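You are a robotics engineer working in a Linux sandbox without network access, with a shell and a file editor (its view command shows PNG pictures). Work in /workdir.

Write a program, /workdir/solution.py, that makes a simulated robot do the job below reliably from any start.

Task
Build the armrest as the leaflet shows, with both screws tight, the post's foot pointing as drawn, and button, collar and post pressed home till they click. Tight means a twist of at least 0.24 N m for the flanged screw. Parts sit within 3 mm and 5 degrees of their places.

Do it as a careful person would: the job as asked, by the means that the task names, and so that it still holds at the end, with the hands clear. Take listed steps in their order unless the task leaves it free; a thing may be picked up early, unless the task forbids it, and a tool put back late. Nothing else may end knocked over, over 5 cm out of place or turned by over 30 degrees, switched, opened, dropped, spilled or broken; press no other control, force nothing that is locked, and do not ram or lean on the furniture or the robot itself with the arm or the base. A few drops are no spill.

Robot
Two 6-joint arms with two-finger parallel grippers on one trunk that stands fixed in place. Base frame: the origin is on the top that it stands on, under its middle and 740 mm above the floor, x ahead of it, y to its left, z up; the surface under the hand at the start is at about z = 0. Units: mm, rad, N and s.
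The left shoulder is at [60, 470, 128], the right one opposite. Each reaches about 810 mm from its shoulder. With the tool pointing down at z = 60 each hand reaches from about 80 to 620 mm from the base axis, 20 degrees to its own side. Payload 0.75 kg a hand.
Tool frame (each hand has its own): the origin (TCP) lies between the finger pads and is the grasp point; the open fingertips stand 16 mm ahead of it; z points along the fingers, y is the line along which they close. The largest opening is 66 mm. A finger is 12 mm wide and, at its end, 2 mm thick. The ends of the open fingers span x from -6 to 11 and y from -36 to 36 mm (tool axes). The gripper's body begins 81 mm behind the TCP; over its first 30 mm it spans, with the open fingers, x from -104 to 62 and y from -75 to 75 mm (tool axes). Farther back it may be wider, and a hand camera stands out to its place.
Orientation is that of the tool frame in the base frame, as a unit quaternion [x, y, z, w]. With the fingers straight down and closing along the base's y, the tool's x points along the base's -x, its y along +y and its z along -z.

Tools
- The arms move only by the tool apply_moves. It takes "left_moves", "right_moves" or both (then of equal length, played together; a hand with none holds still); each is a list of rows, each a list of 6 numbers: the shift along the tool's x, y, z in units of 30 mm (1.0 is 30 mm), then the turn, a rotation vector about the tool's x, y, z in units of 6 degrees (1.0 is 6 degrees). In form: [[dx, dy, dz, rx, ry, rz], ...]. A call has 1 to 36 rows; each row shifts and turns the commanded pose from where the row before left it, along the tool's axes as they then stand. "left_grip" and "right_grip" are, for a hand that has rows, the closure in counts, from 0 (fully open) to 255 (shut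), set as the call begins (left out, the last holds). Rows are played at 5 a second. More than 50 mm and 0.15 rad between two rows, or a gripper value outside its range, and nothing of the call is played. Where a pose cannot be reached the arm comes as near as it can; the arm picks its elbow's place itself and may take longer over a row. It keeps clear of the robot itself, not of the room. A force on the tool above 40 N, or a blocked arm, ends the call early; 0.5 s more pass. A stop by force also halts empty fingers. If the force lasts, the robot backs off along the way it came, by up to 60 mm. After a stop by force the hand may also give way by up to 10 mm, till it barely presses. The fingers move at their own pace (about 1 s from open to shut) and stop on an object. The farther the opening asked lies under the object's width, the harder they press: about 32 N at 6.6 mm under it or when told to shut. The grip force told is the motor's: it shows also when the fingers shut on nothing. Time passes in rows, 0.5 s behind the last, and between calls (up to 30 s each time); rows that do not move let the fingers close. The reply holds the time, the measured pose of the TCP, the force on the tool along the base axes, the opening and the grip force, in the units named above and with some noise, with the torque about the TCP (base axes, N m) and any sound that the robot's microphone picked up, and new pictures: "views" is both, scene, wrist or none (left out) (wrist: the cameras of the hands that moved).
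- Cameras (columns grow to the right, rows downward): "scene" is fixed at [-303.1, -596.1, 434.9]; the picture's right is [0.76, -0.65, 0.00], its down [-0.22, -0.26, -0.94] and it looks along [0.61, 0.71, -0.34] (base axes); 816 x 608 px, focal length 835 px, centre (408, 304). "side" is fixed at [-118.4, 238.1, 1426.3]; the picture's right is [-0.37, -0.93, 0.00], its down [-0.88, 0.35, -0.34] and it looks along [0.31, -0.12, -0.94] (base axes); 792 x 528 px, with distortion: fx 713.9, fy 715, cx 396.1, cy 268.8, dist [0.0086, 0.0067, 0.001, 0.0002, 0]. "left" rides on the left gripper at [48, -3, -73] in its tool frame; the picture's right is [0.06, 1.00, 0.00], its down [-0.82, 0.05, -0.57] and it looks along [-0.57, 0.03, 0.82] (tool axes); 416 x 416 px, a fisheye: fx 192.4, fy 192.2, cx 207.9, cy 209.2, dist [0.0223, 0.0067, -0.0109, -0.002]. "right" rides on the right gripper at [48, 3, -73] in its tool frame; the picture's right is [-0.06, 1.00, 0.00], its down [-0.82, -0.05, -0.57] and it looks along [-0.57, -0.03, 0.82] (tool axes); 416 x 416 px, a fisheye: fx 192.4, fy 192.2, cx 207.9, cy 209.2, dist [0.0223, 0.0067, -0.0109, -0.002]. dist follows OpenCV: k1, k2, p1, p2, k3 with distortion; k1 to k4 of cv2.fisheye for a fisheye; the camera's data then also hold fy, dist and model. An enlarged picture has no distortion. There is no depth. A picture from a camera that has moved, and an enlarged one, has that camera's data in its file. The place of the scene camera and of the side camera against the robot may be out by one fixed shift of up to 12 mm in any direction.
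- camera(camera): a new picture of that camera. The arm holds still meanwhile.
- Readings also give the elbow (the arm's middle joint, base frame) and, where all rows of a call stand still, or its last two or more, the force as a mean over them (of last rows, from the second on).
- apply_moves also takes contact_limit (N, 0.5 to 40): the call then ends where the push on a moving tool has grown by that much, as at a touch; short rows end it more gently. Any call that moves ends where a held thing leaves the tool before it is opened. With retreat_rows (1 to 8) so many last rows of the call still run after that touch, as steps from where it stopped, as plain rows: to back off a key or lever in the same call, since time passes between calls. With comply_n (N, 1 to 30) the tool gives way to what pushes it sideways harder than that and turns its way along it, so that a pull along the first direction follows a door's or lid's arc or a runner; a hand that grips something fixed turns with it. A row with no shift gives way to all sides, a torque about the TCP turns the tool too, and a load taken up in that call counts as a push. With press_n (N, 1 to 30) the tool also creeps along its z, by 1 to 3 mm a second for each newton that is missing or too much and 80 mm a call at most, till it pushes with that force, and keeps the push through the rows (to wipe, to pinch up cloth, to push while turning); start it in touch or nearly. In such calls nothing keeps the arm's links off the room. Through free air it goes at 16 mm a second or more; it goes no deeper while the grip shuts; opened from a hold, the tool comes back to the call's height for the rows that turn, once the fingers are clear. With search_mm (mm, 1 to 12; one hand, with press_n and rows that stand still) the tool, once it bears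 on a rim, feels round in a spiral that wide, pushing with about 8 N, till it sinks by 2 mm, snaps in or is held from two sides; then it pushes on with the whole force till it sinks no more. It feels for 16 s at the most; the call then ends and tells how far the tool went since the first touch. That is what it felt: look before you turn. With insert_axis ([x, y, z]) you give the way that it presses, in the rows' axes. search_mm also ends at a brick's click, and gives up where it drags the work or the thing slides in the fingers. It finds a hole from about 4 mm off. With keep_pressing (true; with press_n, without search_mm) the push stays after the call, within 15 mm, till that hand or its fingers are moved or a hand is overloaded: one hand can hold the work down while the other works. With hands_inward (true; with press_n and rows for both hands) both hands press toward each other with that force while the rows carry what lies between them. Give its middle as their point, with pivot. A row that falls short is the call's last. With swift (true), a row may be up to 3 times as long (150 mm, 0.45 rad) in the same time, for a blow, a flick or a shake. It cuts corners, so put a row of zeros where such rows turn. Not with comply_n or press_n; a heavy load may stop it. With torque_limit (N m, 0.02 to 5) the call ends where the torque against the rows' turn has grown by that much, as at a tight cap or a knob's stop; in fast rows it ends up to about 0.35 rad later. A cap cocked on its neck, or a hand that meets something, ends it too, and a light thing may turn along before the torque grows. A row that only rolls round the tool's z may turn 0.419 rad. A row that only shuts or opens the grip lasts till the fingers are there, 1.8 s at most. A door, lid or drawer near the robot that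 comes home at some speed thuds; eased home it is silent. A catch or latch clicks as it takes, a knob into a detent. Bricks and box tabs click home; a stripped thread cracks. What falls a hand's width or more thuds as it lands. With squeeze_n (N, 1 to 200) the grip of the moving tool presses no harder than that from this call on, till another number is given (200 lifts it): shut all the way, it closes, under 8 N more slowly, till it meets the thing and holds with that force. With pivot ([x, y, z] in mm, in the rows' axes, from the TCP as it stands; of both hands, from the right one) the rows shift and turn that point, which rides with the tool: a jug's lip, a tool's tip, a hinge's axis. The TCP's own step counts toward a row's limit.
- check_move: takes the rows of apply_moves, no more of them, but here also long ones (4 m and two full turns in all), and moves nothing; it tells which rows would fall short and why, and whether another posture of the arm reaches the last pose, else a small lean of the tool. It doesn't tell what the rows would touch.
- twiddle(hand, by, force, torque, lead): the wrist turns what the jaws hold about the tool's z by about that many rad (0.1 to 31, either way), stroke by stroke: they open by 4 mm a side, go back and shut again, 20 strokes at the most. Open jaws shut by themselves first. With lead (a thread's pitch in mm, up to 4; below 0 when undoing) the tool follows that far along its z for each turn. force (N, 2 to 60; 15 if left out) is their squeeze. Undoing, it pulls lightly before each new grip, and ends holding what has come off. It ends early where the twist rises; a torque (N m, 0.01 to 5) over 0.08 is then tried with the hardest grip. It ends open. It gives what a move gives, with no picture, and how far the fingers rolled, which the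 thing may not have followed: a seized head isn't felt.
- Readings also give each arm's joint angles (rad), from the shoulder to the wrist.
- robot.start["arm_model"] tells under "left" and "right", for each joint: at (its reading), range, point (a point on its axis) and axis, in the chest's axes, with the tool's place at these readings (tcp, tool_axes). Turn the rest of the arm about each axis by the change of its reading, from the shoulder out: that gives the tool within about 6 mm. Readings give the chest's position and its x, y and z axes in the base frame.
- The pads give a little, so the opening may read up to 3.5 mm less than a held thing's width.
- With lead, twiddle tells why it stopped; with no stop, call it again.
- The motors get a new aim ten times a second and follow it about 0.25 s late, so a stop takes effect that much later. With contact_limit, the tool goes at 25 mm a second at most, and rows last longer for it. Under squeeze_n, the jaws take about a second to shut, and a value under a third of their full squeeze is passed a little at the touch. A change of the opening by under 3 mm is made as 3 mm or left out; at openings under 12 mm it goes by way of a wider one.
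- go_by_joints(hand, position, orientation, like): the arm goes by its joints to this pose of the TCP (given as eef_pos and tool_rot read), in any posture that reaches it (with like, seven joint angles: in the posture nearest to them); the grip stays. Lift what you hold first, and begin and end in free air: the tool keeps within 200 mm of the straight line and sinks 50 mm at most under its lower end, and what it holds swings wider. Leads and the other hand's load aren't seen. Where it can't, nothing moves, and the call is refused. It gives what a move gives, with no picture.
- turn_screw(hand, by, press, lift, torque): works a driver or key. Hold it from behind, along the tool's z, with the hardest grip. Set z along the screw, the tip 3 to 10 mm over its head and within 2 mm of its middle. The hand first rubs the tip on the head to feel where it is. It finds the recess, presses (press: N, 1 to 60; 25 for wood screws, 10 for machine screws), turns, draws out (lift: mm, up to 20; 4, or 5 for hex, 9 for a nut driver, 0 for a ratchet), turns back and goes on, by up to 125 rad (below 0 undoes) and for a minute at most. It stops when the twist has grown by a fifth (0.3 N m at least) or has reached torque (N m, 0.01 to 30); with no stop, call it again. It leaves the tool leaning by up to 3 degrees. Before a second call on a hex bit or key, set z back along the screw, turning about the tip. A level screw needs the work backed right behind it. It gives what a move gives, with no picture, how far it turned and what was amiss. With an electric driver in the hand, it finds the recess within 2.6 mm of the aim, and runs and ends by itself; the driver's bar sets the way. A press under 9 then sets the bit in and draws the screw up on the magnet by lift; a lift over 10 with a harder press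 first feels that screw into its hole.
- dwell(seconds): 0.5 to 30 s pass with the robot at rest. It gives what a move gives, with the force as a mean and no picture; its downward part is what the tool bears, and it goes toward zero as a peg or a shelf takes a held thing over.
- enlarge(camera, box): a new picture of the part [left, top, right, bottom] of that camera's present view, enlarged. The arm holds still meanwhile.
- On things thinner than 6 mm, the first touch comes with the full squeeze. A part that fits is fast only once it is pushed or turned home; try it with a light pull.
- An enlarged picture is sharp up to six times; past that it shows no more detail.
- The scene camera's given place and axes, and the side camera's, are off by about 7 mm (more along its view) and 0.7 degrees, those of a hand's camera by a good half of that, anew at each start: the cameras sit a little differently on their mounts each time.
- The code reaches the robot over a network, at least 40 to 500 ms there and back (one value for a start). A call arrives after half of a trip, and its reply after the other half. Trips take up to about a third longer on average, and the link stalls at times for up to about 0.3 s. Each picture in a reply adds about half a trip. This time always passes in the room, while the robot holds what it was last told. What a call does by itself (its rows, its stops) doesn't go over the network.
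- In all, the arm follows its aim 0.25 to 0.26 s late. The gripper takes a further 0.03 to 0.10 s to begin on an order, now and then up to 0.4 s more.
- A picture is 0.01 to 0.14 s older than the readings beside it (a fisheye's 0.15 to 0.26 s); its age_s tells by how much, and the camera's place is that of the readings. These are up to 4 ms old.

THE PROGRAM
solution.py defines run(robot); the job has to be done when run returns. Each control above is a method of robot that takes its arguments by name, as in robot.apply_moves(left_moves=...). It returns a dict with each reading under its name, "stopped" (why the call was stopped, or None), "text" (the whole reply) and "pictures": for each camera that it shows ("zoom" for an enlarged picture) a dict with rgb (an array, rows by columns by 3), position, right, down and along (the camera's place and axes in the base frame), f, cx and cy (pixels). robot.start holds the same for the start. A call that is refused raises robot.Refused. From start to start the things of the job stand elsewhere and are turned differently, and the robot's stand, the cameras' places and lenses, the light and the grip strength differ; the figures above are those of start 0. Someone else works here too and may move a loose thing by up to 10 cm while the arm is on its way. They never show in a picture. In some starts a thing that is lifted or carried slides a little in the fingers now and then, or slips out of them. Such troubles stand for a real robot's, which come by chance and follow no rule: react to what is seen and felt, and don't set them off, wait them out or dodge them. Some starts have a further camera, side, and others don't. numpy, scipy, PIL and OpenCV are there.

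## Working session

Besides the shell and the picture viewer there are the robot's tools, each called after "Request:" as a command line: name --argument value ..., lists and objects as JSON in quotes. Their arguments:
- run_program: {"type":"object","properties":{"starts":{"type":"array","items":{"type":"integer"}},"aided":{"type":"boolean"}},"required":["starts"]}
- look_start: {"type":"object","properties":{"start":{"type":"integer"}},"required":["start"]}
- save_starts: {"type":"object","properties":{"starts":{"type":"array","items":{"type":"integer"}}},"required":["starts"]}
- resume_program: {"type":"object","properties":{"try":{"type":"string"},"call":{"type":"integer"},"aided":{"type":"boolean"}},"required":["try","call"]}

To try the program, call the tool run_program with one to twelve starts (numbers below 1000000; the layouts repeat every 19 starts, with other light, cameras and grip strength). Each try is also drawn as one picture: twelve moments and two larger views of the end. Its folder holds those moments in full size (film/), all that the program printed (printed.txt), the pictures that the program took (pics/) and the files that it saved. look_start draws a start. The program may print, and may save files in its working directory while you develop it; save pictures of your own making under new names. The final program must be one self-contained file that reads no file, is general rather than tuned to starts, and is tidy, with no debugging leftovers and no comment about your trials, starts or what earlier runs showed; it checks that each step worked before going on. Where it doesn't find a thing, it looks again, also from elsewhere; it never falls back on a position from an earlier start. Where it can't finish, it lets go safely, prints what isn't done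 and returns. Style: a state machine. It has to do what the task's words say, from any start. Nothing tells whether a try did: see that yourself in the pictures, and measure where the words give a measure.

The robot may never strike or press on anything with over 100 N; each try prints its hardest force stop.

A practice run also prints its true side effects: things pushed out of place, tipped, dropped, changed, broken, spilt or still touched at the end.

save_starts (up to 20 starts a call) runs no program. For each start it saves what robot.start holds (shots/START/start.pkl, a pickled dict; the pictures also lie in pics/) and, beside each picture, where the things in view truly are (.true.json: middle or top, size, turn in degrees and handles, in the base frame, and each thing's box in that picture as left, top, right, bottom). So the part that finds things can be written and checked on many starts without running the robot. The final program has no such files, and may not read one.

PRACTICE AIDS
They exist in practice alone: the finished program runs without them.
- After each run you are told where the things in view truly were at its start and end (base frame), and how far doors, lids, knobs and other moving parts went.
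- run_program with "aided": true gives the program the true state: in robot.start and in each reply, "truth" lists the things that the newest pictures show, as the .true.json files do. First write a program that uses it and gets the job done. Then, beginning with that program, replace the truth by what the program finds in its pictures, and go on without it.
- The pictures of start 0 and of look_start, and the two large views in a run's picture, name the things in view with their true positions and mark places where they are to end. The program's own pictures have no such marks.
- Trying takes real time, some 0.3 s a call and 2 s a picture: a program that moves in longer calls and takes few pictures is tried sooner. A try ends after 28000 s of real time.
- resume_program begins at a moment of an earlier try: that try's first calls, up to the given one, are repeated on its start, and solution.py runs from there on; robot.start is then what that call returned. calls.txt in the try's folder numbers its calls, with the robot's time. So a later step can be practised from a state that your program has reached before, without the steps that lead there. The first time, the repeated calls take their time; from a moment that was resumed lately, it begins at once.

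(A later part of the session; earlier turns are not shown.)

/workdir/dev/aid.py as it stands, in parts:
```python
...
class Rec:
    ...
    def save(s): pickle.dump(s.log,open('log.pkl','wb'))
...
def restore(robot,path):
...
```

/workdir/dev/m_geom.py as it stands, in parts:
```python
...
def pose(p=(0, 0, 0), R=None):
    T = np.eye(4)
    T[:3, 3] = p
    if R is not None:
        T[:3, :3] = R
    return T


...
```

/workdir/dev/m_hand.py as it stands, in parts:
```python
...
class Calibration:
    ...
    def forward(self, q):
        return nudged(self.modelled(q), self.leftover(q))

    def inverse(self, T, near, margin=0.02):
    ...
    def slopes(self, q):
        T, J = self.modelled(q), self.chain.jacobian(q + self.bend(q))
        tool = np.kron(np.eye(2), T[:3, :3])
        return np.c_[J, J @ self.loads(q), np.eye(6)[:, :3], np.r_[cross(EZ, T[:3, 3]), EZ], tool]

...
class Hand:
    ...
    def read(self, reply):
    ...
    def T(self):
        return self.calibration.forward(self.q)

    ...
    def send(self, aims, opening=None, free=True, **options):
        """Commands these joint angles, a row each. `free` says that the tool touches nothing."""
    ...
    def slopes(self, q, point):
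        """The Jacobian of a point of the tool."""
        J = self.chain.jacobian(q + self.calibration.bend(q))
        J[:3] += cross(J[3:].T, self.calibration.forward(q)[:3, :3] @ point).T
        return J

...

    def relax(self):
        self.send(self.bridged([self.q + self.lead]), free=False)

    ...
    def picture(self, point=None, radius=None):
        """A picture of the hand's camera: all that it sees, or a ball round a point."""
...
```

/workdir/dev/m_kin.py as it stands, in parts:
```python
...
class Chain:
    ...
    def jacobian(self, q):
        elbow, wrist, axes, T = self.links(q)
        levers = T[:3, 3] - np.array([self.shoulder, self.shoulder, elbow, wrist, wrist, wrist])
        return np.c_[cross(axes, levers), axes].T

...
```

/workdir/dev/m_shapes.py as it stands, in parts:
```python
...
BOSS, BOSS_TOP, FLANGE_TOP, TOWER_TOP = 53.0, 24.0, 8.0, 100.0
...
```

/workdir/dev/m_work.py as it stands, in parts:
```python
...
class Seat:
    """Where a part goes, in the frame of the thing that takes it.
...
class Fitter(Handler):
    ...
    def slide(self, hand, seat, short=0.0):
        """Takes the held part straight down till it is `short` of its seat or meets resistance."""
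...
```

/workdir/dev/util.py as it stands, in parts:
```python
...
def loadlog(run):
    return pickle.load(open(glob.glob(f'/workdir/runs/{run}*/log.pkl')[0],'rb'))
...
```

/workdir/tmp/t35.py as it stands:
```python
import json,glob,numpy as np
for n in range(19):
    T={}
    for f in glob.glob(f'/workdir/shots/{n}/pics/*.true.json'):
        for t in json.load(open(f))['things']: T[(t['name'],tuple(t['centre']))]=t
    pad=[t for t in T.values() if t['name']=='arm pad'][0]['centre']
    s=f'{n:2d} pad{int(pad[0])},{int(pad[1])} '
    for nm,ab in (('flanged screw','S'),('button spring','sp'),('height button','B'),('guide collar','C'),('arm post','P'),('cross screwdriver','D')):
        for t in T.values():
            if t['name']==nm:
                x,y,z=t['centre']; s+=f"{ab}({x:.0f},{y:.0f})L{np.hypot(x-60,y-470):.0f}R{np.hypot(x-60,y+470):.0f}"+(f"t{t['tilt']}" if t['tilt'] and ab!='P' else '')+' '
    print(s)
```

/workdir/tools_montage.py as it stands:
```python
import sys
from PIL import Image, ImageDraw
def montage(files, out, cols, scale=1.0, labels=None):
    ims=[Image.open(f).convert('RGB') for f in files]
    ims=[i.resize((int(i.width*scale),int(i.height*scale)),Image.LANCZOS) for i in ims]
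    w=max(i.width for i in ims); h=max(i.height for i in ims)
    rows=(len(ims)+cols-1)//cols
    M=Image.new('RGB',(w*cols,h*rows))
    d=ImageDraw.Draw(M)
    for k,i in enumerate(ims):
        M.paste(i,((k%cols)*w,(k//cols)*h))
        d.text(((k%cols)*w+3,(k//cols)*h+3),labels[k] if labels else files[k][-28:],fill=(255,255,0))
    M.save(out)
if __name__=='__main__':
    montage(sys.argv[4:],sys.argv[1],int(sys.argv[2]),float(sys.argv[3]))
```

```bash
cd /workdir; cut -c1-260 runs/031_start0/printed.txt | head -70; python tmp/t35.py | head -60
```

```text
plan right -20 38.4 0.6400000000188696 1.6737152756524467 52 46
183 226s inspect r collar share 0.97 n 396 rms 0.29 moved [ 0.38 -0.24  0.07 -0.02 -0.08 -0.45] p [ 120.38 -142.24    0.07] #23
186 231s at grasp r [-0.63 -1.09 -0.84 -0.01  0.01 -0.01]
188 233s closed r 37.2 31.7 38.4
checkpoint 190 lifted
194 240s refit r sleeve share 0.87 n 444 rms 0.54 moved [ 0.47 -0.98 -0.01  0.03  0.03  0.01] p [343.67  33.04  42.09] #24
194 240s hold r collar share 0.89 n 311 rms 0.44 moved [-0.06 -0.15  0.44 -0.41 -0.08 -0.59] p [340.98  35.   171.84] #25
200 248s refit r sleeve share 0.82 n 123 rms 0.49 moved [-0.18 -0.32 -0.    0.01  0.02  0.08] p [343.49  32.72  42.08] #26
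200 248s hold r collar share 0.93 n 329 rms 0.45 moved [ 0.02  0.19 -0.16  0.07  0.23  0.1 ] p [342.81  33.15 146.09] #27
200 248s settled r 1.0
206 254s lowered r -1.74 [-1.5 -3.8 -0.1] [-0.24  0.19 -5.74 -0.03  0.5   0.06]
   truth [('arm sleeve', [343.0, 33.0, 92.0], -90.0, 0, [42.0, 142.0]), ('guide collar', [343.0, 33.0, 145.0], 90.0, 0, [136.0, 154.0]), ('arm post', [483.0, -111.0, 24.0], 1.0, 83, [-19.0, 66.0])]
checkpoint 206 entered
207 255s slid r 132.87 [4.2 6.  1.9]
   truth [('arm sleeve', [343.0, 33.0, 92.0], -90.0, 0, [42.0, 142.0]), ('guide collar', [343.0, 33.0, 142.0], 90.0, 0, [133.0, 150.0]), ('arm post', [483.0, -111.0, 24.0], 1.0, 83, [-19.0, 66.0])]
208 4 [343.32  32.96 131.71] [2.8 4.7 1.9] 37.2
   truth [('arm sleeve', [343.0, 33.0, 92.0], -90.0, 0, [42.0, 142.0]), ('guide collar', [343.0, 33.0, 140.0], 90.0, 0, [132.0, 149.0]), ('arm post', [483.0, -111.0, 24.0], 1.0, 83, [-19.0, 66.0])]
209 8 [343.05  32.88 131.14] [0.  1.8 2.7] 37.2
   truth [('arm sleeve', [343.0, 33.0, 92.0], -90.0, 0, [42.0, 142.0]), ('guide collar', [343.0, 33.0, 140.0], 90.0, 0, [131.0, 148.0]), ('arm post', [483.0, -111.0, 24.0], 1.0, 83, [-19.0, 66.0])]
210 12 [342.8   32.73 131.02] [3.2 6.2 5.7] 37.2
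   truth [('arm sleeve', [343.0, 33.0, 92.0], -90.0, 0, [42.0, 142.0]), ('guide collar', [343.0, 33.0, 140.0], 90.0, 0, [131.0, 148.0]), ('arm post', [483.0, -111.0, 24.0], 1.0, 83, [-19.0, 66.0])]
211 16 [342.59  32.74 130.67] [ 6.9 12.6 12.1] 37.2
   truth [('arm sleeve', [343.0, 33.0, 92.0], -90.0, 0, [42.0, 142.0]), ('guide collar', [343.0, 33.0, 139.0], 90.0, 0, [131.0, 148.0]), ('arm post', [483.0, -111.0, 24.0], 1.0, 83, [-19.0, 66.0])]
212 20 [342.63  32.5  130.35] [ 3.4  9.  11. ] 37.2
   truth [('arm sleeve', [343.0, 33.0, 91.0], -90.0, 0, [41.0, 141.0]), ('guide collar', [343.0, 33.0, 139.0], 90.0, 0, [131.0, 148.0]), ('arm post', [483.0, -111.0, 24.0], 1.0, 83, [-19.0, 66.0])]
213 24 [342.61  32.47 130.35] [ 4.5 11.2 12.4] 37.2
   truth [('arm sleeve', [343.0, 33.0, 91.0], -90.0, 0, [41.0, 141.0]), ('guide collar', [342.0, 33.0, 139.0], 90.0, 0, [130.0, 148.0]), ('arm post', [483.0, -111.0, 24.0], 1.0, 83, [-19.0, 66.0])]
214 28 [342.28  32.54 130.21] [ 7.8 16.8 17. ] 37.2
   truth [('arm sleeve', [343.0, 33.0, 91.0], -90.0, 0, [41.0, 141.0]), ('guide collar', [342.0, 33.0, 139.0], 90.0, 0, [130.0, 147.0]), ('arm post', [483.0, -111.0, 24.0], 1.0, 83, [-19.0, 66.0])]
checkpoint 215 pressed
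220 268s check r collar share 0.93 n 385 rms 0.29 moved [ 0.15  0.54  0.23  0.16 -0.1  -0.35] p [343.14  33.45 131.28] #28
   truth [('arm sleeve', [343.0, 33.0, 92.0], -90.0, 0, [42.0, 142.0]), ('guide collar', [343.0, 33.0, 140.0], 90.0, 0, [131.0, 148.0]), ('arm post', [483.0, -111.0, 24.0], 1.0, 83, [-19.0, 66.0])]
checkpoint 220 collar
[ 1.   -0.01 -0.  ]
plan right -17 20 1.2269806455848695 8.481539765006284 34 28
224 276s inspect r post share 0.66 n 456 rms 0.55 moved [ 0.94  1.38 -2.44 -0.41  9.71  1.31] p [ 497.56 -195.08   19.51] #29
227 281s at grasp r [-0.55 -0.1  -0.97  0.    0.01  0.  ]
229 283s closed r 19.8 32.1 20
checkpoint 231 lifted
235 292s refit r collar share 0.96 n 168 rms 0.25 moved [ 0.52  0.16 -0.    0.   -0.    0.17] p [343.66  33.6  131.28] #30
235 292s hold r post share 0.57 n 154 rms 0.42 moved [ 0.72 -1.1   1.25  0.77  0.05 -0.23] p [343.98  26.77 170.78] #31
240 298s refit r collar share 0.99 n 202 rms 0.26 moved [-0.28  0.25 -0.01 -0.   -0.01  0.08] p [343.38  33.85 131.28] #32
240 298s hold r post share 0.83 n 101 rms 0.39 moved [-0.17  2.8   2.91 -0.52 -0.39  1.21] p [342.47  35.84 155.59] #33
241 299s settled r 0.94
244 303s lowered r -2.53 [-4.5 -2.9 -3.5] [  0.12  -1.65 -10.53  -1.42   1.02   0.31]
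   truth [('arm sleeve', [343.0, 33.0, 92.0], -90.0, 0, [42.0, 142.0]), ('guide collar', [343.0, 33.0, 140.0], 90.0, 0, [131.0, 148.0]), ('arm post', [381.0, 33.0, 211.0], -90.0, 1, [132.0, 289.0])]
checkpoint 244 entered
245 304s slid r 129.1 [-0.4  0.1 -1.4]
246 306s slid r 116.29 [ 0.4 -0.6 -1.9]
247 308s slid r 104.83 [-0.1  1.6 -1.2]
248 310s slid r 93.91 [-0.4  0.9 -1.5]
249 312s slid r 83.11 [ 0.   2.4 -1.1]
250 314s slid r 72.12 [ 0.2  1.8 -0.8]
251 316s slid r 60.7 [-0.5  2.5 -0.7]
252 317s slid r 55.8 [0.3 0.4 4.2]
   truth [('arm sleeve', [344.0, 33.0, 92.0], -90.0, 0, [42.0, 142.0]), ('guide collar', [344.0, 33.0, 140.0], 90.0, 0, [131.0, 148.0]), ('arm post', [381.0, 33.0, 129.0], -90.0, 1, [51.0, 208.0])]
253 4 [344.7   34.71  55.98] [0.7 0.3 1.3] 19.8
   truth [('arm sleeve', [344.0, 33.0, 92.0], -90.0, 0, [42.0, 142.0]), ('guide collar', [344.0, 33.0, 140.0], 90.0, 0, [131.0, 149.0]), ('arm post', [381.0, 33.0, 129.0], -90.0, 1, [51.0, 208.0])]
254 8 [344.92  34.53  55.18] [0.2 1.1 5.3] 19.8
   truth [('arm sleeve', [344.0, 33.0, 92.0], -90.0, 0, [42.0, 142.0]), ('guide collar', [344.0, 33.0, 139.0], 90.0, 0, [131.0, 148.0]), ('arm post', [381.0, 33.0, 129.0], -90.0, 1, [51.0, 207.0])]
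255 12 [344.99  34.48  54.81] [-1.8  1.2  8.3] 19.8
   truth [('arm sleeve', [344.0, 33.0, 91.0], -90.0, 0, [41.0, 141.0]), ('guide collar', [344.0, 33.0, 139.0], 90.0, 0, [131.0, 148.0]), ('arm post', [380.0, 33.0, 129.0], -90.0, 0, [51.0, 207.0])]
256 16 [344.95  33.39  55.16] [-0.4  4.5 12.2] 19.8
   truth [('arm sleeve', [344.0, 33.0, 92.0], -90.0, 0, [41.0, 142.0]), ('guide collar', [344.0, 33.0, 139.0], 90.0, 0, [131.0, 148.0]), ('arm post', [380.0, 32.0, 129.0], -90.0, 0, [51.0, 207.0])]
257 20 [345.01  33.42  55.41] [ 1.4  4.6 14.4] 19.8
   truth [('arm sleeve', [344.0, 33.0, 92.0], -90.0, 0, [42.0, 142.0]), ('guide collar', [344.0, 33.0, 140.0], 90.0, 0, [131.0, 148.0]), ('arm post', [380.0, 32.0, 129.0], -91.0, 0, [52.0, 207.0])]
258 24 [345.17  33.18  55.6 ] [ 2.5  5.6 17.7] 19.8
   truth [('arm sleeve', [344.0, 33.0, 92.0], -90.0, 0, [42.0, 142.0]), ('guide collar', [344.0, 33.0, 140.0], 90.0, 0, [131.0, 148.0]), ('arm post', [380.0, 32.0, 129.0], -91.0, 0, [52.0, 207.0])]
  [259 apply_moves] None heard: snap
259 28 [345.12  33.04  54.52] [ 4.7 11.3 18.3] 19.8
 0 pad345,35 S(470,62)L578R672 S(369,-191)L730R416 sp(269,114)L413R620 B(323,-183)L704R389 C(120,-142)L615R333 P(483,-111)L719R555 D(435,-284)L842R419 
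 1 pad395,35 S(234,2)L499R503t180 S(237,-148)L643R367 sp(245,-217)L711R313 B(298,108)L433R625 C(487,-4)L638R632t10 P(519,18)L644R670 D(447,-292)L855R426 
 2 pad395,-15 S(517,106)L584R735 S(246,-75)L576R437 sp(217,-179)L668R331 B(283,-167)L675R376 C(174,-11)L494R473 P(496,-161)L767R534 D(360,-314)L839R338 
 3 pad395,35 S(366,-143)L685R448 S(238,-49)L549R457 sp(283,-184)L691R363 B(161,-61)L541R421 C(618,-181)L857R628 P(235,43)L461R542 D(293,-279)L784R301 
 4 pad295,-15 S(186,-55)L540R434 S(182,285)L222R765 sp(378,61)L518R619 B(127,-68)L542R408 C(200,-210)L694R295 P(383,-106)L660R487 D(229,-346)L833R210 
 5 pad395,-15 S(179,-163)L644R329 S(274,-255)L756R303 sp(256,92)L426R595 B(286,44)L482R561 C(530,-139)L769R575 P(530,-230)L843R528 D(334,-333)L848R306 
 6 pad395,-15 S(260,-254)L751R294 S(308,-79)L602R463t57 sp(536,-183)L808R556 B(253,-135)L635R387 C(523,-29)L681R639 P(450,-253)L821R446 D(375,-325)L855R347t1 
 7 pad395,-15 S(430,-167)L737R478 S(294,109)L430R624 sp(265,-142)L645R387 B(228,-52)L548R450 C(328,-210)L731R373 P(503,-185)L791R527 D(379,-355)L885R339 
 8 pad395,-15 S(315,-45)L575R496 S(279,260)L303R762 sp(281,97)L434R609 B(316,4)L532R539 C(143,41)L437R518 P(270,-148)L653R384 D(379,-345)L875R343 
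 9 pad345,85 S(454,152)L506R736 S(192,-148)L632R348 sp(481,67)L583R682 B(466,1)L620R622 C(141,-27)L504R450 P(403,-144)L703R473 D(325,-226)L745R360 
10 pad395,-15 S(289,65)L465R582 S(296,-73)L592R462 sp(274,-137)L644R396t90 B(526,70)L614R713 C(510,-116)L739R573 P(198,-41)L529R451 D(443,-296)L856R421 
11 pad395,-15 S(269,108)L418R615 S(466,-77)L681R565 sp(239,-140)L636R375 B(377,-181)L724R429 C(194,-204)L687R298 P(573,-335)L955R530 D(416,-344)L888R378 
12 pad395,-15 S(286,275)L298R779 S(469,-17)L636R610 sp(475,32)L603R651t90 B(541,-282)L893R516 C(124,-84)L558R391 P(473,-205)L791R491 D(316,-358)L867R279 
13 pad395,-15 S(198,-82)L569R412 S(526,23)L646R678 sp(196,-232)L715R274 B(376,-209)L749R410 C(494,-100)L716R570 P(501,-211)L811R511 D(284,-300)L802R281 
14 pad345,35 S(453,-28)L634R591 S(482,-91)L702R567 sp(180,134)L357R616 B(144,20)L458R497 C(469,63)L577R672 P(345,-182)L712R405 D(430,-302)L856R406 
15 pad395,35 S(171,-90)L571R396 S(412,-201)L758R443 sp(316,97)L452R622t90 B(352,-135)L672R444 C(153,61)L419R539 P(185,-189)L671R308 D(379,-281)L816R371 
16 pad345,35 S(159,-22)L502R459 S(506,-44)L681R617 sp(277,-190)L695R354 B(498,-88)L709R581 C(443,-101)L688R532 P(433,23)L582R618 D(448,-235)L805R454 
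17 pad345,35 S(268,136)L393R641 S(152,136)L346R613 sp(226,-84)L578R420 B(513,-217)L823R519 C(153,-214)L690R272 P(480,-63)L679R585 D(456,-301)L867R431 
18 pad395,-15 S(316,-246)L760R340 S(484,107)L558R716 sp(426,-206)L769R451 B(248,-135)L634R384 C(121,-143)L616R333 P(510,-82)L712R594 D(445,-321)L880R413 
```

View /workdir/start0/pics/000_scene.png

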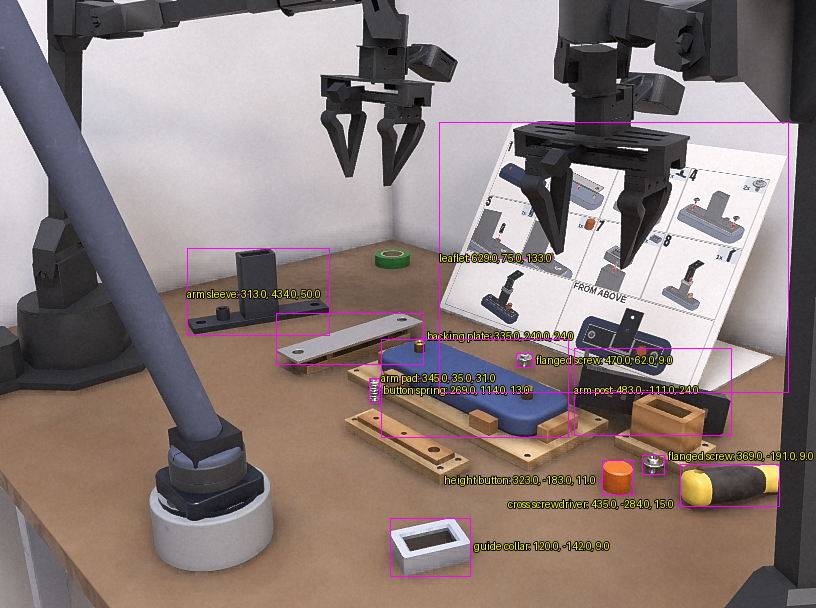

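```bash
cd /workdir; cat runs/021_start0/solution.py; echo ------; cat runs/029_start0/solution.py; echo -----; cat runs/012_start0/solution.py
```

```text
import sys; sys.path.insert(0,'/workdir/dev')
from aid import *
def run(robot):
    c=restore(robot,'/workdir/runs/018_start0/ck_246.pkl'); b=c.robot; h=c.hands[1]
    def rel(tag):
        P=inv(c.jig)@h.T; print(tag,b.n,'tips',apply(P,(0,0,16)),'F',h.force,'w',h.opening,b.last['right_wrist_torque'],'roll %.2f lag %.3f'%(h.q[5],h.aim[5]-h.q[5]),'sh %.0f'%(1e3*(h.aim-h.q-h.lead)[1]))
    def see():
        h.picture(apply(c.jig,(0,-85,56)),26)
        t=[(t['centre'],t['yaw'],t['foot_top_z']) for t in b.log[-1][2].get('truth',[]) if t['name']=='flanged screw' and t['centre'][0]<400]
        print('   truth',t)
    E=np.eye(6)
    def back(lo,depth=12,opening=18):
        up=h.aim.copy(); up[1]=h.sunk(-2.5,TIP)[1]+h.lead[1]-h.FRICTION[1]
        down=h.aim.copy(); down[1]=h.sunk(depth,TIP)[1]+h.lead[1]+h.FRICTION[1]; down[5]=lo
        n=math.ceil(abs(up[5]-lo)/0.41)
        h.send([h.aim,up]+[up+E[5]*(lo-up[5])*(k+1)/n for k in range(n)]+[down,down],opening=opening,free=False)
    try:
        for k in range(8):
            back(-1.45,12); rel('back'); h.pause(opening=0)
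            tight=False
            for j in range(2):
                h.roll(0.8); rel('step'); tight|=b.last['right_wrist_torque'][2]>0.16
            see()
            if tight: break
        c.checkpoint('snug')
        back(-1.0,12); rel('back'); h.pause(opening=0); rel('closed')
        for k in range(10):
            h.roll(0.02 if k<6 else 0.15); rel('step')
        see()
        back(-1.0,14,27); rel('back'); h.pause(opening=0); rel('closed')
        for k in range(10):
            h.roll(0.02 if k<6 else 0.1); rel('step')
        see()
    finally: b.save()
------
import sys; sys.path.insert(0,'/workdir/dev')
from aid import *
def swing_joints(h,hold,point,heading0,phis):
    q=vec(math.radians(heading0),.4,1.4,math.pi/2,.9,math.pi/2); out=[]
    s=np.r_[.05,.05,.05,np.radians([2,2,.5])]
    for phi in phis:
        for _ in range(12):
            T=h.calibration.forward(q); D=T@hold; J=h.chain.jacobian(q+h.calibration.bend(q)); J[:3]+=cross(J[3:].T,D[:3,3]-T[:3,3]).T
            e=np.r_[point-D[:3,3],np.cross(D[:3,2],EZ)[:2],wrapped(math.radians(heading0+phi-heading(T[:3,2])))]
            A=np.r_[J/s[:,None],np.eye(6)[3:4]/.35]; r=np.r_[e/s,(math.pi/2-q[3])/.35]
            step=np.linalg.lstsq(A,r,rcond=None)[0]; q=q+step/max(1,np.abs(step).max()/.3)
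        out.append((q,np.linalg.norm(e[:3]),angle(D[:3,2],EZ)))
    return out
def run(robot):
    c=restore(robot,'/workdir/runs/025_start0/ck_304.pkl'); b=c.robot; h=c.hands[1]
    try:
        up=h.joints_for(shifted(h.T,200*EZ)); h.glide(list(np.linspace(h.q,up,8)[1:]),30)
        T=h.chain.forward(h.q)
        b.go_by_joints(hand='right',position=T[:3,3].tolist(),orientation=Rotation.from_matrix(T[:3,:3]).as_quat().tolist(),like=list(b.last['right_joint angles']))
        h.aim=h.q.copy(); h.lead=np.zeros(6); h.read(b.last)
        g=pinches((0,0,174),33.4,9,(-18,),(EY,),toward=-EX)[0]; p=vec(330,-120,120); hd=heading(p-h.chain.shoulder)
        P=swing_joints(h,inv(g.tool),p,hd,np.arange(50,-51,-5.)); Q=[x[0] for x in P]
        h.glide(list(np.linspace(h.q,Q[0],30)[1:]),28); print(h.q,Q[0],h.lead*1e3)
        for q in Q[1:]:
            h.send([q+h.lead],free=False); print(q,((h.aim-h.q)*1e3).round())
        for k in range(3):
            t=b.time; h.send([q+h.lead for q in (Q if k%2 else Q[::-1])[1:]],free=False); print(b.time-t,h.q,((h.aim-h.q)*1e3).round())
        t=b.time; h.glide(Q[1:],20); print(b.time-t,h.q,((h.aim-h.q)*1e3).round())
        t=b.time; h.glide(Q[::-1][1:],28); print(b.time-t,h.q,((h.aim-h.q)*1e3).round())
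    finally: b.save()
-----
import sys; sys.path.insert(0,'/workdir/dev')
from aid import *
def run(robot):
    c=restore(robot,'/workdir/runs/008_start0/ck_97.pkl'); b=c.robot; h=c.hands[1]
    def rel(tag):
        P=inv(c.jig)@h.T@h.hold; print(tag,b.n,'t',b.time,'tip',P[:3,3],'axis',P[:3,2],'F',h.force,'w',h.opening,b.last['right_wrist_torque'],'roll %.2f'%h.q[5])
    def see():
        h.views=[]; c.look(h,(apply(c.jig,(0,-85,56)),26)); c.measure_hold(h); rel('seen')
    try:
        th=sorted([t for t in c.things if t.kind.name=='screw'],key=lambda t:t.T[1,3])[0]; th.kind=SCREW
        target=c.jig@pose((0,-84.5,50))
        take,leave=c.direct_plan(th,[target@t for t in SCREW.twins],30,SCREW_UPRIGHT)
        pl=Planner(c,h,th); opts=[s for s in (pl.stance(SCREW_UPRIGHT[0],shifted(target,-6*EZ)@t,plays=(4,)) for t in SCREW.twins) if s]
        print('rolls',sorted(round(s.q[5],2) for s in opts))
        leave=min((s for s in opts if s.q[5]>-1.6),key=lambda s:s.q[5])
        c.pick(th,take); h.pause(); h.picture(); h.picture(apply(h.T@h.hold,th.kind.middle),22); c.measure_hold(h); print('hold',h.hold[:3,3],h.hold[:3,2])
        leave.place=shifted(leave.place,6*EZ)
        c.hover(leave,9,[(apply(c.jig,(0,-40,45)),110),(apply(c.jig,(0,-85,58)),26)]); rel('hover')
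        T=c.tool_for(h,target); point=h.hold[:3,3].copy()
        e=h.settle(T,point,0.7,2,height=5,within=2); rel('settled %.1f'%e)
        left=h.lower(44,point); rel('lowered'); see()
        c.checkpoint('lowered')
        for k in range(3):
            h.roll(1.0,0.25); rel('rolled')
        see(); c.checkpoint('rolled')
    finally: b.save()
```

```bash
cd /workdir; python - <<'E'
import re
s=open('dev/m_hand.py').read()
s=s.replace('''    def relax(self):''','''    def push(self, point, force):
        """One step toward the reading of a point of the tool that pushes straight down with this force."""
        felt = self.slopes(self.q, np.zeros(3)).T @ np.r_[self.force, 1e3 * self.torque]
        goal = self.aim + (felt - force * self.slopes(self.q, point)[2]) / self.STIFFNESS
        return self.send([goal], free=False)

    def relax(self):''')
open('dev/m_hand.py','w').write(s)
E
cat > solution.py <<'E'
import sys; sys.path.insert(0,'/workdir/dev')
from aid import *
def run(robot):
    c=restore(robot,'/workdir/runs/031_start0/ck_206.pkl'); b=c.robot; h=c.hands[1]
    get=lambda k:[t for t in c.things if t.kind is k]
    def truth(n): print('   truth',[(t['name'],t['centre'],t['yaw'],t['tilt'],t['foot_top_z']) for t in b.log[-1][2].get('truth',[]) if t['name'] in n])
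    try:
        sl=get(SLEEVE)[0]; N=('guide collar','arm sleeve'); c.heard=[]
        seat=Seat(sl,pose((0,0,89)),TOWER_TOP,.7,55)
        c.slide(h,seat); point=h.hold[:3,3]
        for F in (8,8,12,16,20,24,27,30,33,35,35):
            if c.heard: break
            h.push(point,F); print(b.n,F,(h.T@h.hold)[:3,3],h.force,h.torque,h.opening,((h.aim-h.q-h.lead)*1e3).round())
        h.picture(); truth(N)
        h.relax()
    finally: b.save()
E
```

```text
(no output)
```

Request:
resume_program --try "031_start0" --call 206 --aided true

```text
start 0: the program ran to its end; ended at 262 s after 9 calls; force stops 0; side effects: ar collar is still touched; picture: runs/032_start0/film.png
truly, at the start (base frame, mm): backing plate middle [335.0, 240.0, 24.0], turned 0.0 degrees; arm sleeve middle [313.0, 434.0, 50.0], turned 164.0 degrees; button spring middle [269.0, 114.0, 13.0], turned -168.0 degrees; flanged screw middle [470.0, 62.0, 9.0], turned 33.0 degrees; flanged screw middle [369.0, -191.0, 9.0], turned -156.0 degrees; height button middle [323.0, -183.0, 11.0], turned -7.0 degrees; guide collar middle [120.0, -142.0, 9.0], turned 159.0 degrees; arm post middle [483.0, -111.0, 24.0], turned 1.0 degrees; arm pad middle [345.0, 35.0, 31.0], turned -90.0 degrees; cross screwdriver middle [435.0, -284.0, 15.0], turned -24.0 degrees; leaflet middle [629.0, 75.0, 133.0], turned -90.0 degrees
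truly, at the end (base frame, mm): backing plate middle [344.0, 33.0, 40.0], turned -90.0 degrees; arm sleeve middle [343.0, 33.0, 92.0], turned -90.0 degrees; flanged screw middle [470.0, 62.0, 9.0], turned 33.0 degrees; flanged screw middle [369.0, -191.0, 9.0], turned -156.0 degrees; height button middle [343.0, -20.0, 70.0], turned 90.0 degrees; guide collar middle [343.0, 33.0, 139.0], turned 90.0 degrees; arm post middle [483.0, -111.0, 24.0], turned 1.0 degrees; arm pad middle [344.0, 34.0, 31.0], turned -90.0 degrees; leaflet middle [629.0, 75.0, 133.0], turned -90.0 degrees; cross screwdriver middle [435.0, -284.0, 15.0], turned -24.0 degrees; insulating tape middle [635.0, 515.0, 10.0], turned -90.0 degrees
207 256s slid r 131.11 [3.9 5.8 4.1]
208 8 [344.6   34.22 130.39] [3.3 3.4 9.7] [-0.34  0.18  0.08] 37.2 [-2. 21. -1. -1. -3. -7.]
209 8 [345.5   34.53 130.91] [-4.7 -3.9  4.1] [-0.31  0.16  0.11] 37.2 [ -7.  20.  -2.  -5. -10.  -7.]
210 12 [343.5   33.45 130.6 ] [ 2.4  2.  11.5] [ 0.06 -0.15 -0.08] 37.2 [ 6. 33.  8. -1. 12. -8.]
211 16 [343.55  33.37 130.65] [ 3.4  8.5 15.5] [-0.22  0.02  0.01] 37.2 [-3. 42.  5. -9. 10. -5.]
212 20 [343.59  33.6  130.48] [-1.8 -4.2  9.8] [-0.25  0.18  0.07] 37.2 [ 6. 50.  4. -4. -5. -5.]
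  [213 apply_moves] None heard: snap
213 24 [343.48  33.44 129.84] [ 5.5  8.7 23.7] [ 0.14 -0.02  0.  ] 37.2 [  2.  69.  20. -15.  24.  -5.]
   truth [('arm sleeve', [343.0, 34.0, 92.0], -90.0, 0, [42.0, 142.0]), ('guide collar', [343.0, 34.0, 139.0], 90.0, 0, [130.0, 147.0])]
```

```bash
cd /workdir
cat > tmp/t40.py <<'E'
import sys; sys.path.insert(0,'/workdir/dev')
from aid import *
from util import *
for run,ck in (('032','/workdir/runs/031_start0/ck_206.pkl'),):
    log=loadlog(run); c=pickle.load(open(ck,'rb')); h=c.hands[1]
    T=h.chain.forward(h.aim); rows=[]
    for name,k,r in log[1:]:
        if name!='apply_moves': continue
        for row in k['right_moves']:
            T=T@pose(vec(*row[:3])*30,rot(np.radians(vec(*row[3:])*6)))
        h.read(r); aim=h.chain.inverse(T,h.q,-.1)
        felt=h.chain.jacobian(h.q).T@np.r_[h.force,1e3*h.torque]
        print(((aim-h.q)*1e3).round(1),(felt/1e3).round(2)); rows.append(np.r_[aim-h.q,felt/1e3])
    rows=np.array(rows)
    for j in range(6): print(j,np.polyfit(rows[:,j],rows[:,6+j],1))
E
python tmp/t40.py; python - <<'E'
import sys; sys.path.insert(0,'/workdir/dev')
from util import *
log=loadlog('032'); print(log[3][2]['text']); print(log[-1][2].keys())
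E
```

```text
[  1.6 -28.1  11.4   2.  -12.6   3. ] [-0.18 -1.96 -2.52  0.22 -1.34 -0.02]
[  0.6 -20.4   4.7  -3.5 -10.1   0.7] [-0.56 -5.01 -3.84  0.37 -0.95  0.02]
[ -4.8 -22.    3.3  -7.1 -17.    0.5] [ 1.29 -2.13  0.03  0.46  1.35 -0.02]
[ 7.7 -8.8 13.1 -3.7  4.6 -0.4] [-0.68 -6.57 -4.66  0.41 -1.24  0.02]
[ -0.9   0.2  10.  -11.    3.2   2.8] [ 0.79 -8.36 -6.82  1.17 -2.18  0.02]
[  8.5   7.7   9.2  -6.4 -11.8   3.1] [-0.25 -5.35 -2.24  0.35  0.74  0.02]
[  3.8  27.3  25.6 -16.9  17.2   2.7] [ -0.2  -13.3  -10.24   1.48  -3.14  -0.02]
[  2.7 -40.8   4.2  -3.8  -7.5   7.2] [0.65 2.03 1.28 0.06 0.05 0.  ]
0 [-118.85    0.39]
1 [-197.36   -7.17]
2 [-436.41    0.81]
3 [-77.86   0.08]
4 [-108.75   -1.3 ]
5 [-0.74  0.01]
time_s: 257.4
left_eef_pos: [336.5, 383.6, 255.7]
left_tool_rot: [0.187, 0.981, 0.025, 0.033]
left_force: [0.6, -0.3, -0.1]
left_wrist_torque: [0.03, -0.01, 0.0]
left_gripper_width: 38.5
left_gripper_force: 0.1
left_joint angles: [0.344, -0.265, 0.0, 1.765, -0.059, 1.585, -0.037]
left_elbow: [40.0, 477.1, 433.1]
right_eef_pos: [349.5, 21.6, 152.9]
right_tool_rot: [-0.669, 0.72, 0.164, 0.087]
right_force: [-4.7, -3.9, 4.1]
right_wrist_torque: [-0.31, 0.16, 0.11]
right_gripper_width: 37.2
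right_gripper_force: 31.6
right_joint angles: [0.939, 0.616, 0.0, 0.953, 0.297, 1.34, -0.593]
right_elbow: [190.9, -290.9, 338.9]
right joints allow a turn about the tool's z of: [3.665, -2.443]
chest position: [0.1, 0.3, 128.1]
chest axes: [[1.0, 0.0, 0.0001], [0.0, 1.0, 0.0], [-0.0001, 0.0, 1.0]]
dict_keys(['stopped', 'text', 'time_s', 'left_eef_pos', 'left_tool_rot', 'left_force', 'left_wrist_torque', 'left_gripper_width', 'left_gripper_force', 'left_joint angles', 'left_elbow', 'right_eef_pos', 'right_tool_rot', 'right_force', 'right_wrist_torque', 'right_gripper_width', 'right_gripper_force', 'right_joint angles', 'right_elbow', "right joints allow a turn about the tool's z of", 'chest position', 'chest axes', 'truth', 'pictures'])
```

```bash
cd /workdir; ls shots | tr '\n' ' '; ls shots/1/pics; python tools_montage.py tmp/m.png 4 0.5 $(for n in 1 2 3 4 5 6 7 8 9 10 11 12; do ls shots/$n/pics/*scene.png; done)
```

```text
0 1 10 11 12 13 14 15 16 17 18 2 3 4 5 6 7 8 9 000_left.json
000_left.png
000_left.true.json
000_right.json
000_right.png
000_right.true.json
000_scene.json
000_scene.png
000_scene.true.json
000_side.json
000_side.png
000_side.true.json
```

View /workdir/tmp/m.png

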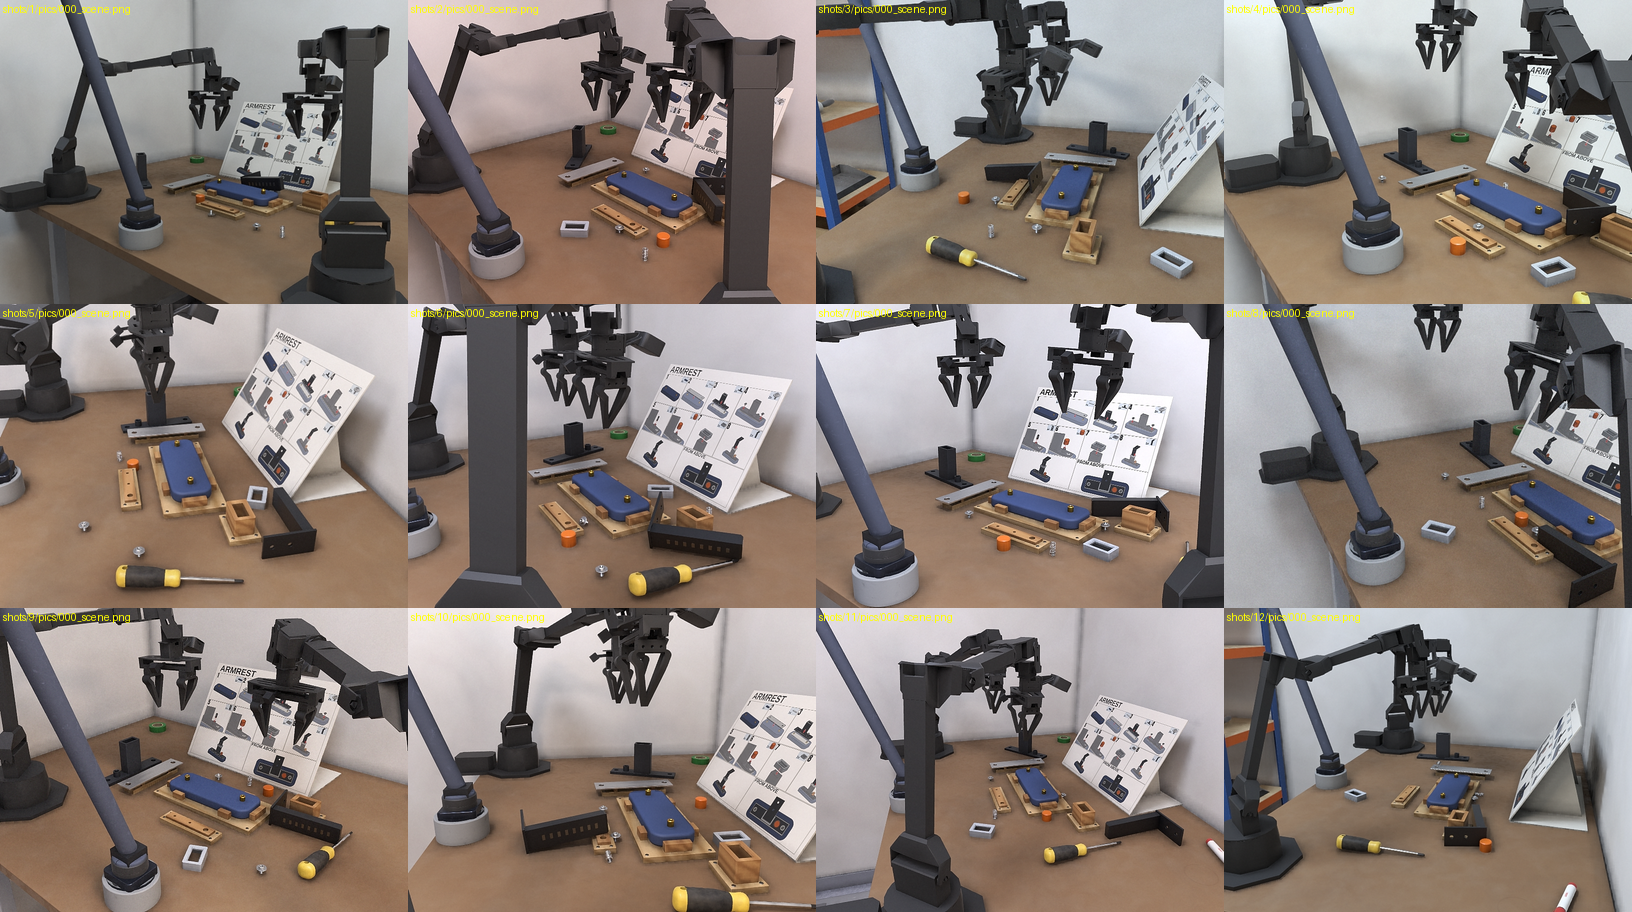

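```bash
cd /workdir; python tools_montage.py tmp/m.png 4 1.0 $(for n in 1 2 4 6 10 12; do ls shots/$n/pics/*left.png shots/$n/pics/*right.png; done); python - <<'E'
import pickle,numpy as np
for n in range(19):
    s=pickle.load(open(f'/workdir/shots/{n}/start.pkl','rb')); print(n,s['left_eef_pos'],s['right_eef_pos'],s['chest position'],'side' in s['pictures'])
E
```

```text
0 [315.2, 163.0, 255.0] [320.9, -149.3, 230.7] [0.1, 0.3, 128.1] True
1 [338.2, 106.5, 228.9] [358.2, -216.6, 230.6] [0.0, 0.1, 127.9] True
2 [343.4, 86.8, 229.1] [324.4, -142.8, 258.9] [-0.1, 0.1, 128.1] True
3 [335.0, 114.9, 229.3] [319.7, -152.5, 230.8] [-0.0, -0.2, 127.8] True
4 [361.2, 299.3, 275.1] [352.3, -35.5, 228.0] [0.2, -0.0, 128.1] True
5 [338.0, 107.1, 229.7] [322.3, -146.5, 268.2] [-0.0, 0.0, 127.9] True
6 [342.1, 91.5, 229.2] [325.3, -140.4, 230.1] [0.1, 0.1, 127.9] True
7 [324.2, 142.9, 265.7] [308.5, -174.6, 278.7] [-0.0, -0.1, 128.0] True
8 [280.1, 311.8, 326.2] [289.5, -29.0, 253.9] [-0.2, 0.1, 128.1] True
9 [306.1, 179.1, 252.7] [342.3, -91.6, 229.0] [-0.0, 0.2, 128.0] True
10 [329.9, 130.4, 265.5] [316.1, -160.4, 284.7] [0.2, -0.0, 127.9] True
11 [283.2, 62.9, 275.0] [316.1, -160.8, 253.4] [-0.1, 0.2, 128.0] True
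12 [317.8, 156.9, 229.9] [328.5, -130.7, 273.0] [-0.0, 0.0, 127.9] True
13 [325.4, 141.2, 229.8] [329.0, -130.9, 229.7] [-0.1, -0.2, 127.9] True
14 [364.2, 206.5, 230.8] [346.9, -71.5, 228.4] [0.1, -0.2, 128.1] True
15 [317.3, 157.6, 229.9] [341.4, -93.3, 229.2] [0.1, 0.0, 128.0] True
16 [338.1, 106.7, 230.1] [316.4, -159.4, 272.0] [0.0, 0.0, 128.0] True
17 [323.8, 143.7, 261.4] [326.3, -138.9, 230.3] [0.0, -0.1, 128.1] True
18 [324.1, 144.3, 279.9] [317.0, -158.1, 230.6] [-0.0, -0.0, 128.0] True
```

View /workdir/tmp/m.png

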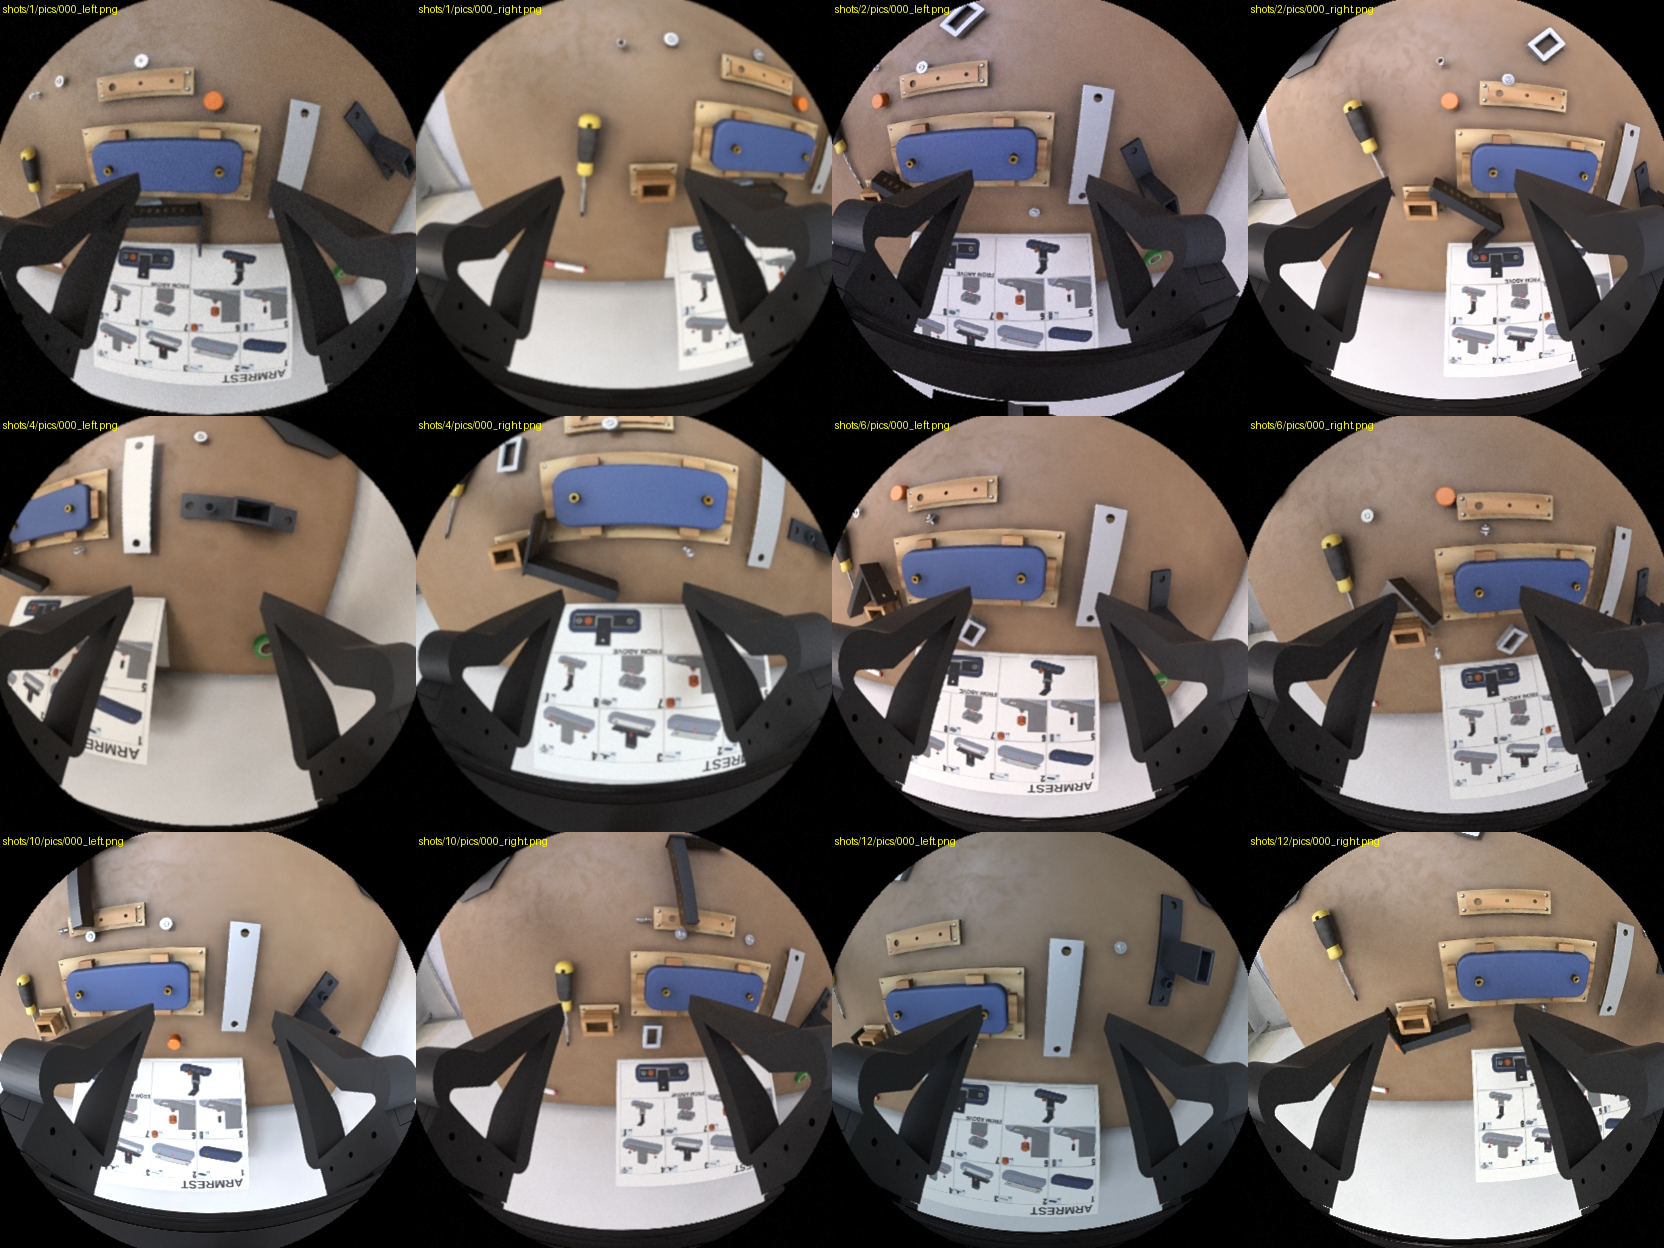

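Request:
save_starts --starts '[19,20,21,22,23,24,25,26,27,28,29,30,31,32,33,34,35,36,37]'

```text
shots/19: start.pkl, pics/000_scene.true.json, pics/000_right.true.json, pics/000_left.true.json, pics/000_side.true.json
shots/20: start.pkl, pics/000_scene.true.json, pics/000_right.true.json, pics/000_left.true.json, pics/000_side.true.json
shots/21: start.pkl, pics/000_scene.true.json, pics/000_right.true.json, pics/000_left.true.json, pics/000_side.true.json
shots/22: start.pkl, pics/000_scene.true.json, pics/000_right.true.json, pics/000_left.true.json, pics/000_side.true.json
shots/23: start.pkl, pics/000_scene.true.json, pics/000_right.true.json, pics/000_left.true.json, pics/000_side.true.json
shots/24: start.pkl, pics/000_scene.true.json, pics/000_right.true.json, pics/000_left.true.json, pics/000_side.true.json
shots/25: start.pkl, pics/000_scene.true.json, pics/000_right.true.json, pics/000_left.true.json, pics/000_side.true.json
shots/26: start.pkl, pics/000_scene.true.json, pics/000_right.true.json, pics/000_left.true.json, pics/000_side.true.json
shots/27: start.pkl, pics/000_scene.true.json, pics/000_right.true.json, pics/000_left.true.json, pics/000_side.true.json
shots/28: start.pkl, pics/000_scene.true.json, pics/000_right.true.json, pics/000_left.true.json, pics/000_side.true.json
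shots/29: start.pkl, pics/000_scene.true.json, pics/000_right.true.json, pics/000_left.true.json, pics/000_side.true.json
shots/30: start.pkl, pics/000_scene.true.json, pics/000_right.true.json, pics/000_left.true.json, pics/000_side.true.json
shots/31: start.pkl, pics/000_scene.true.json, pics/000_right.true.json, pics/000_left.true.json, pics/000_side.true.json
shots/32: start.pkl, pics/000_scene.true.json, pics/000_right.true.json, pics/000_left.true.json, pics/000_side.true.json
shots/33: start.pkl, pics/000_scene.true.json, pics/000_right.true.json, pics/000_left.true.json, pics/000_side.true.json
shots/34: start.pkl, pics/000_scene.true.json, pics/000_right.true.json, pics/000_left.true.json, pics/000_side.true.json
shots/35: start.pkl, pics/000_scene.true.json, pics/000_right.true.json, pics/000_left.true.json, pics/000_side.true.json
shots/36: start.pkl, pics/000_scene.true.json, pics/000_right.true.json, pics/000_left.true.json, pics/000_side.true.json
shots/37: start.pkl, pics/000_scene.true.json, pics/000_right.true.json, pics/000_left.true.json, pics/000_side.true.json
```

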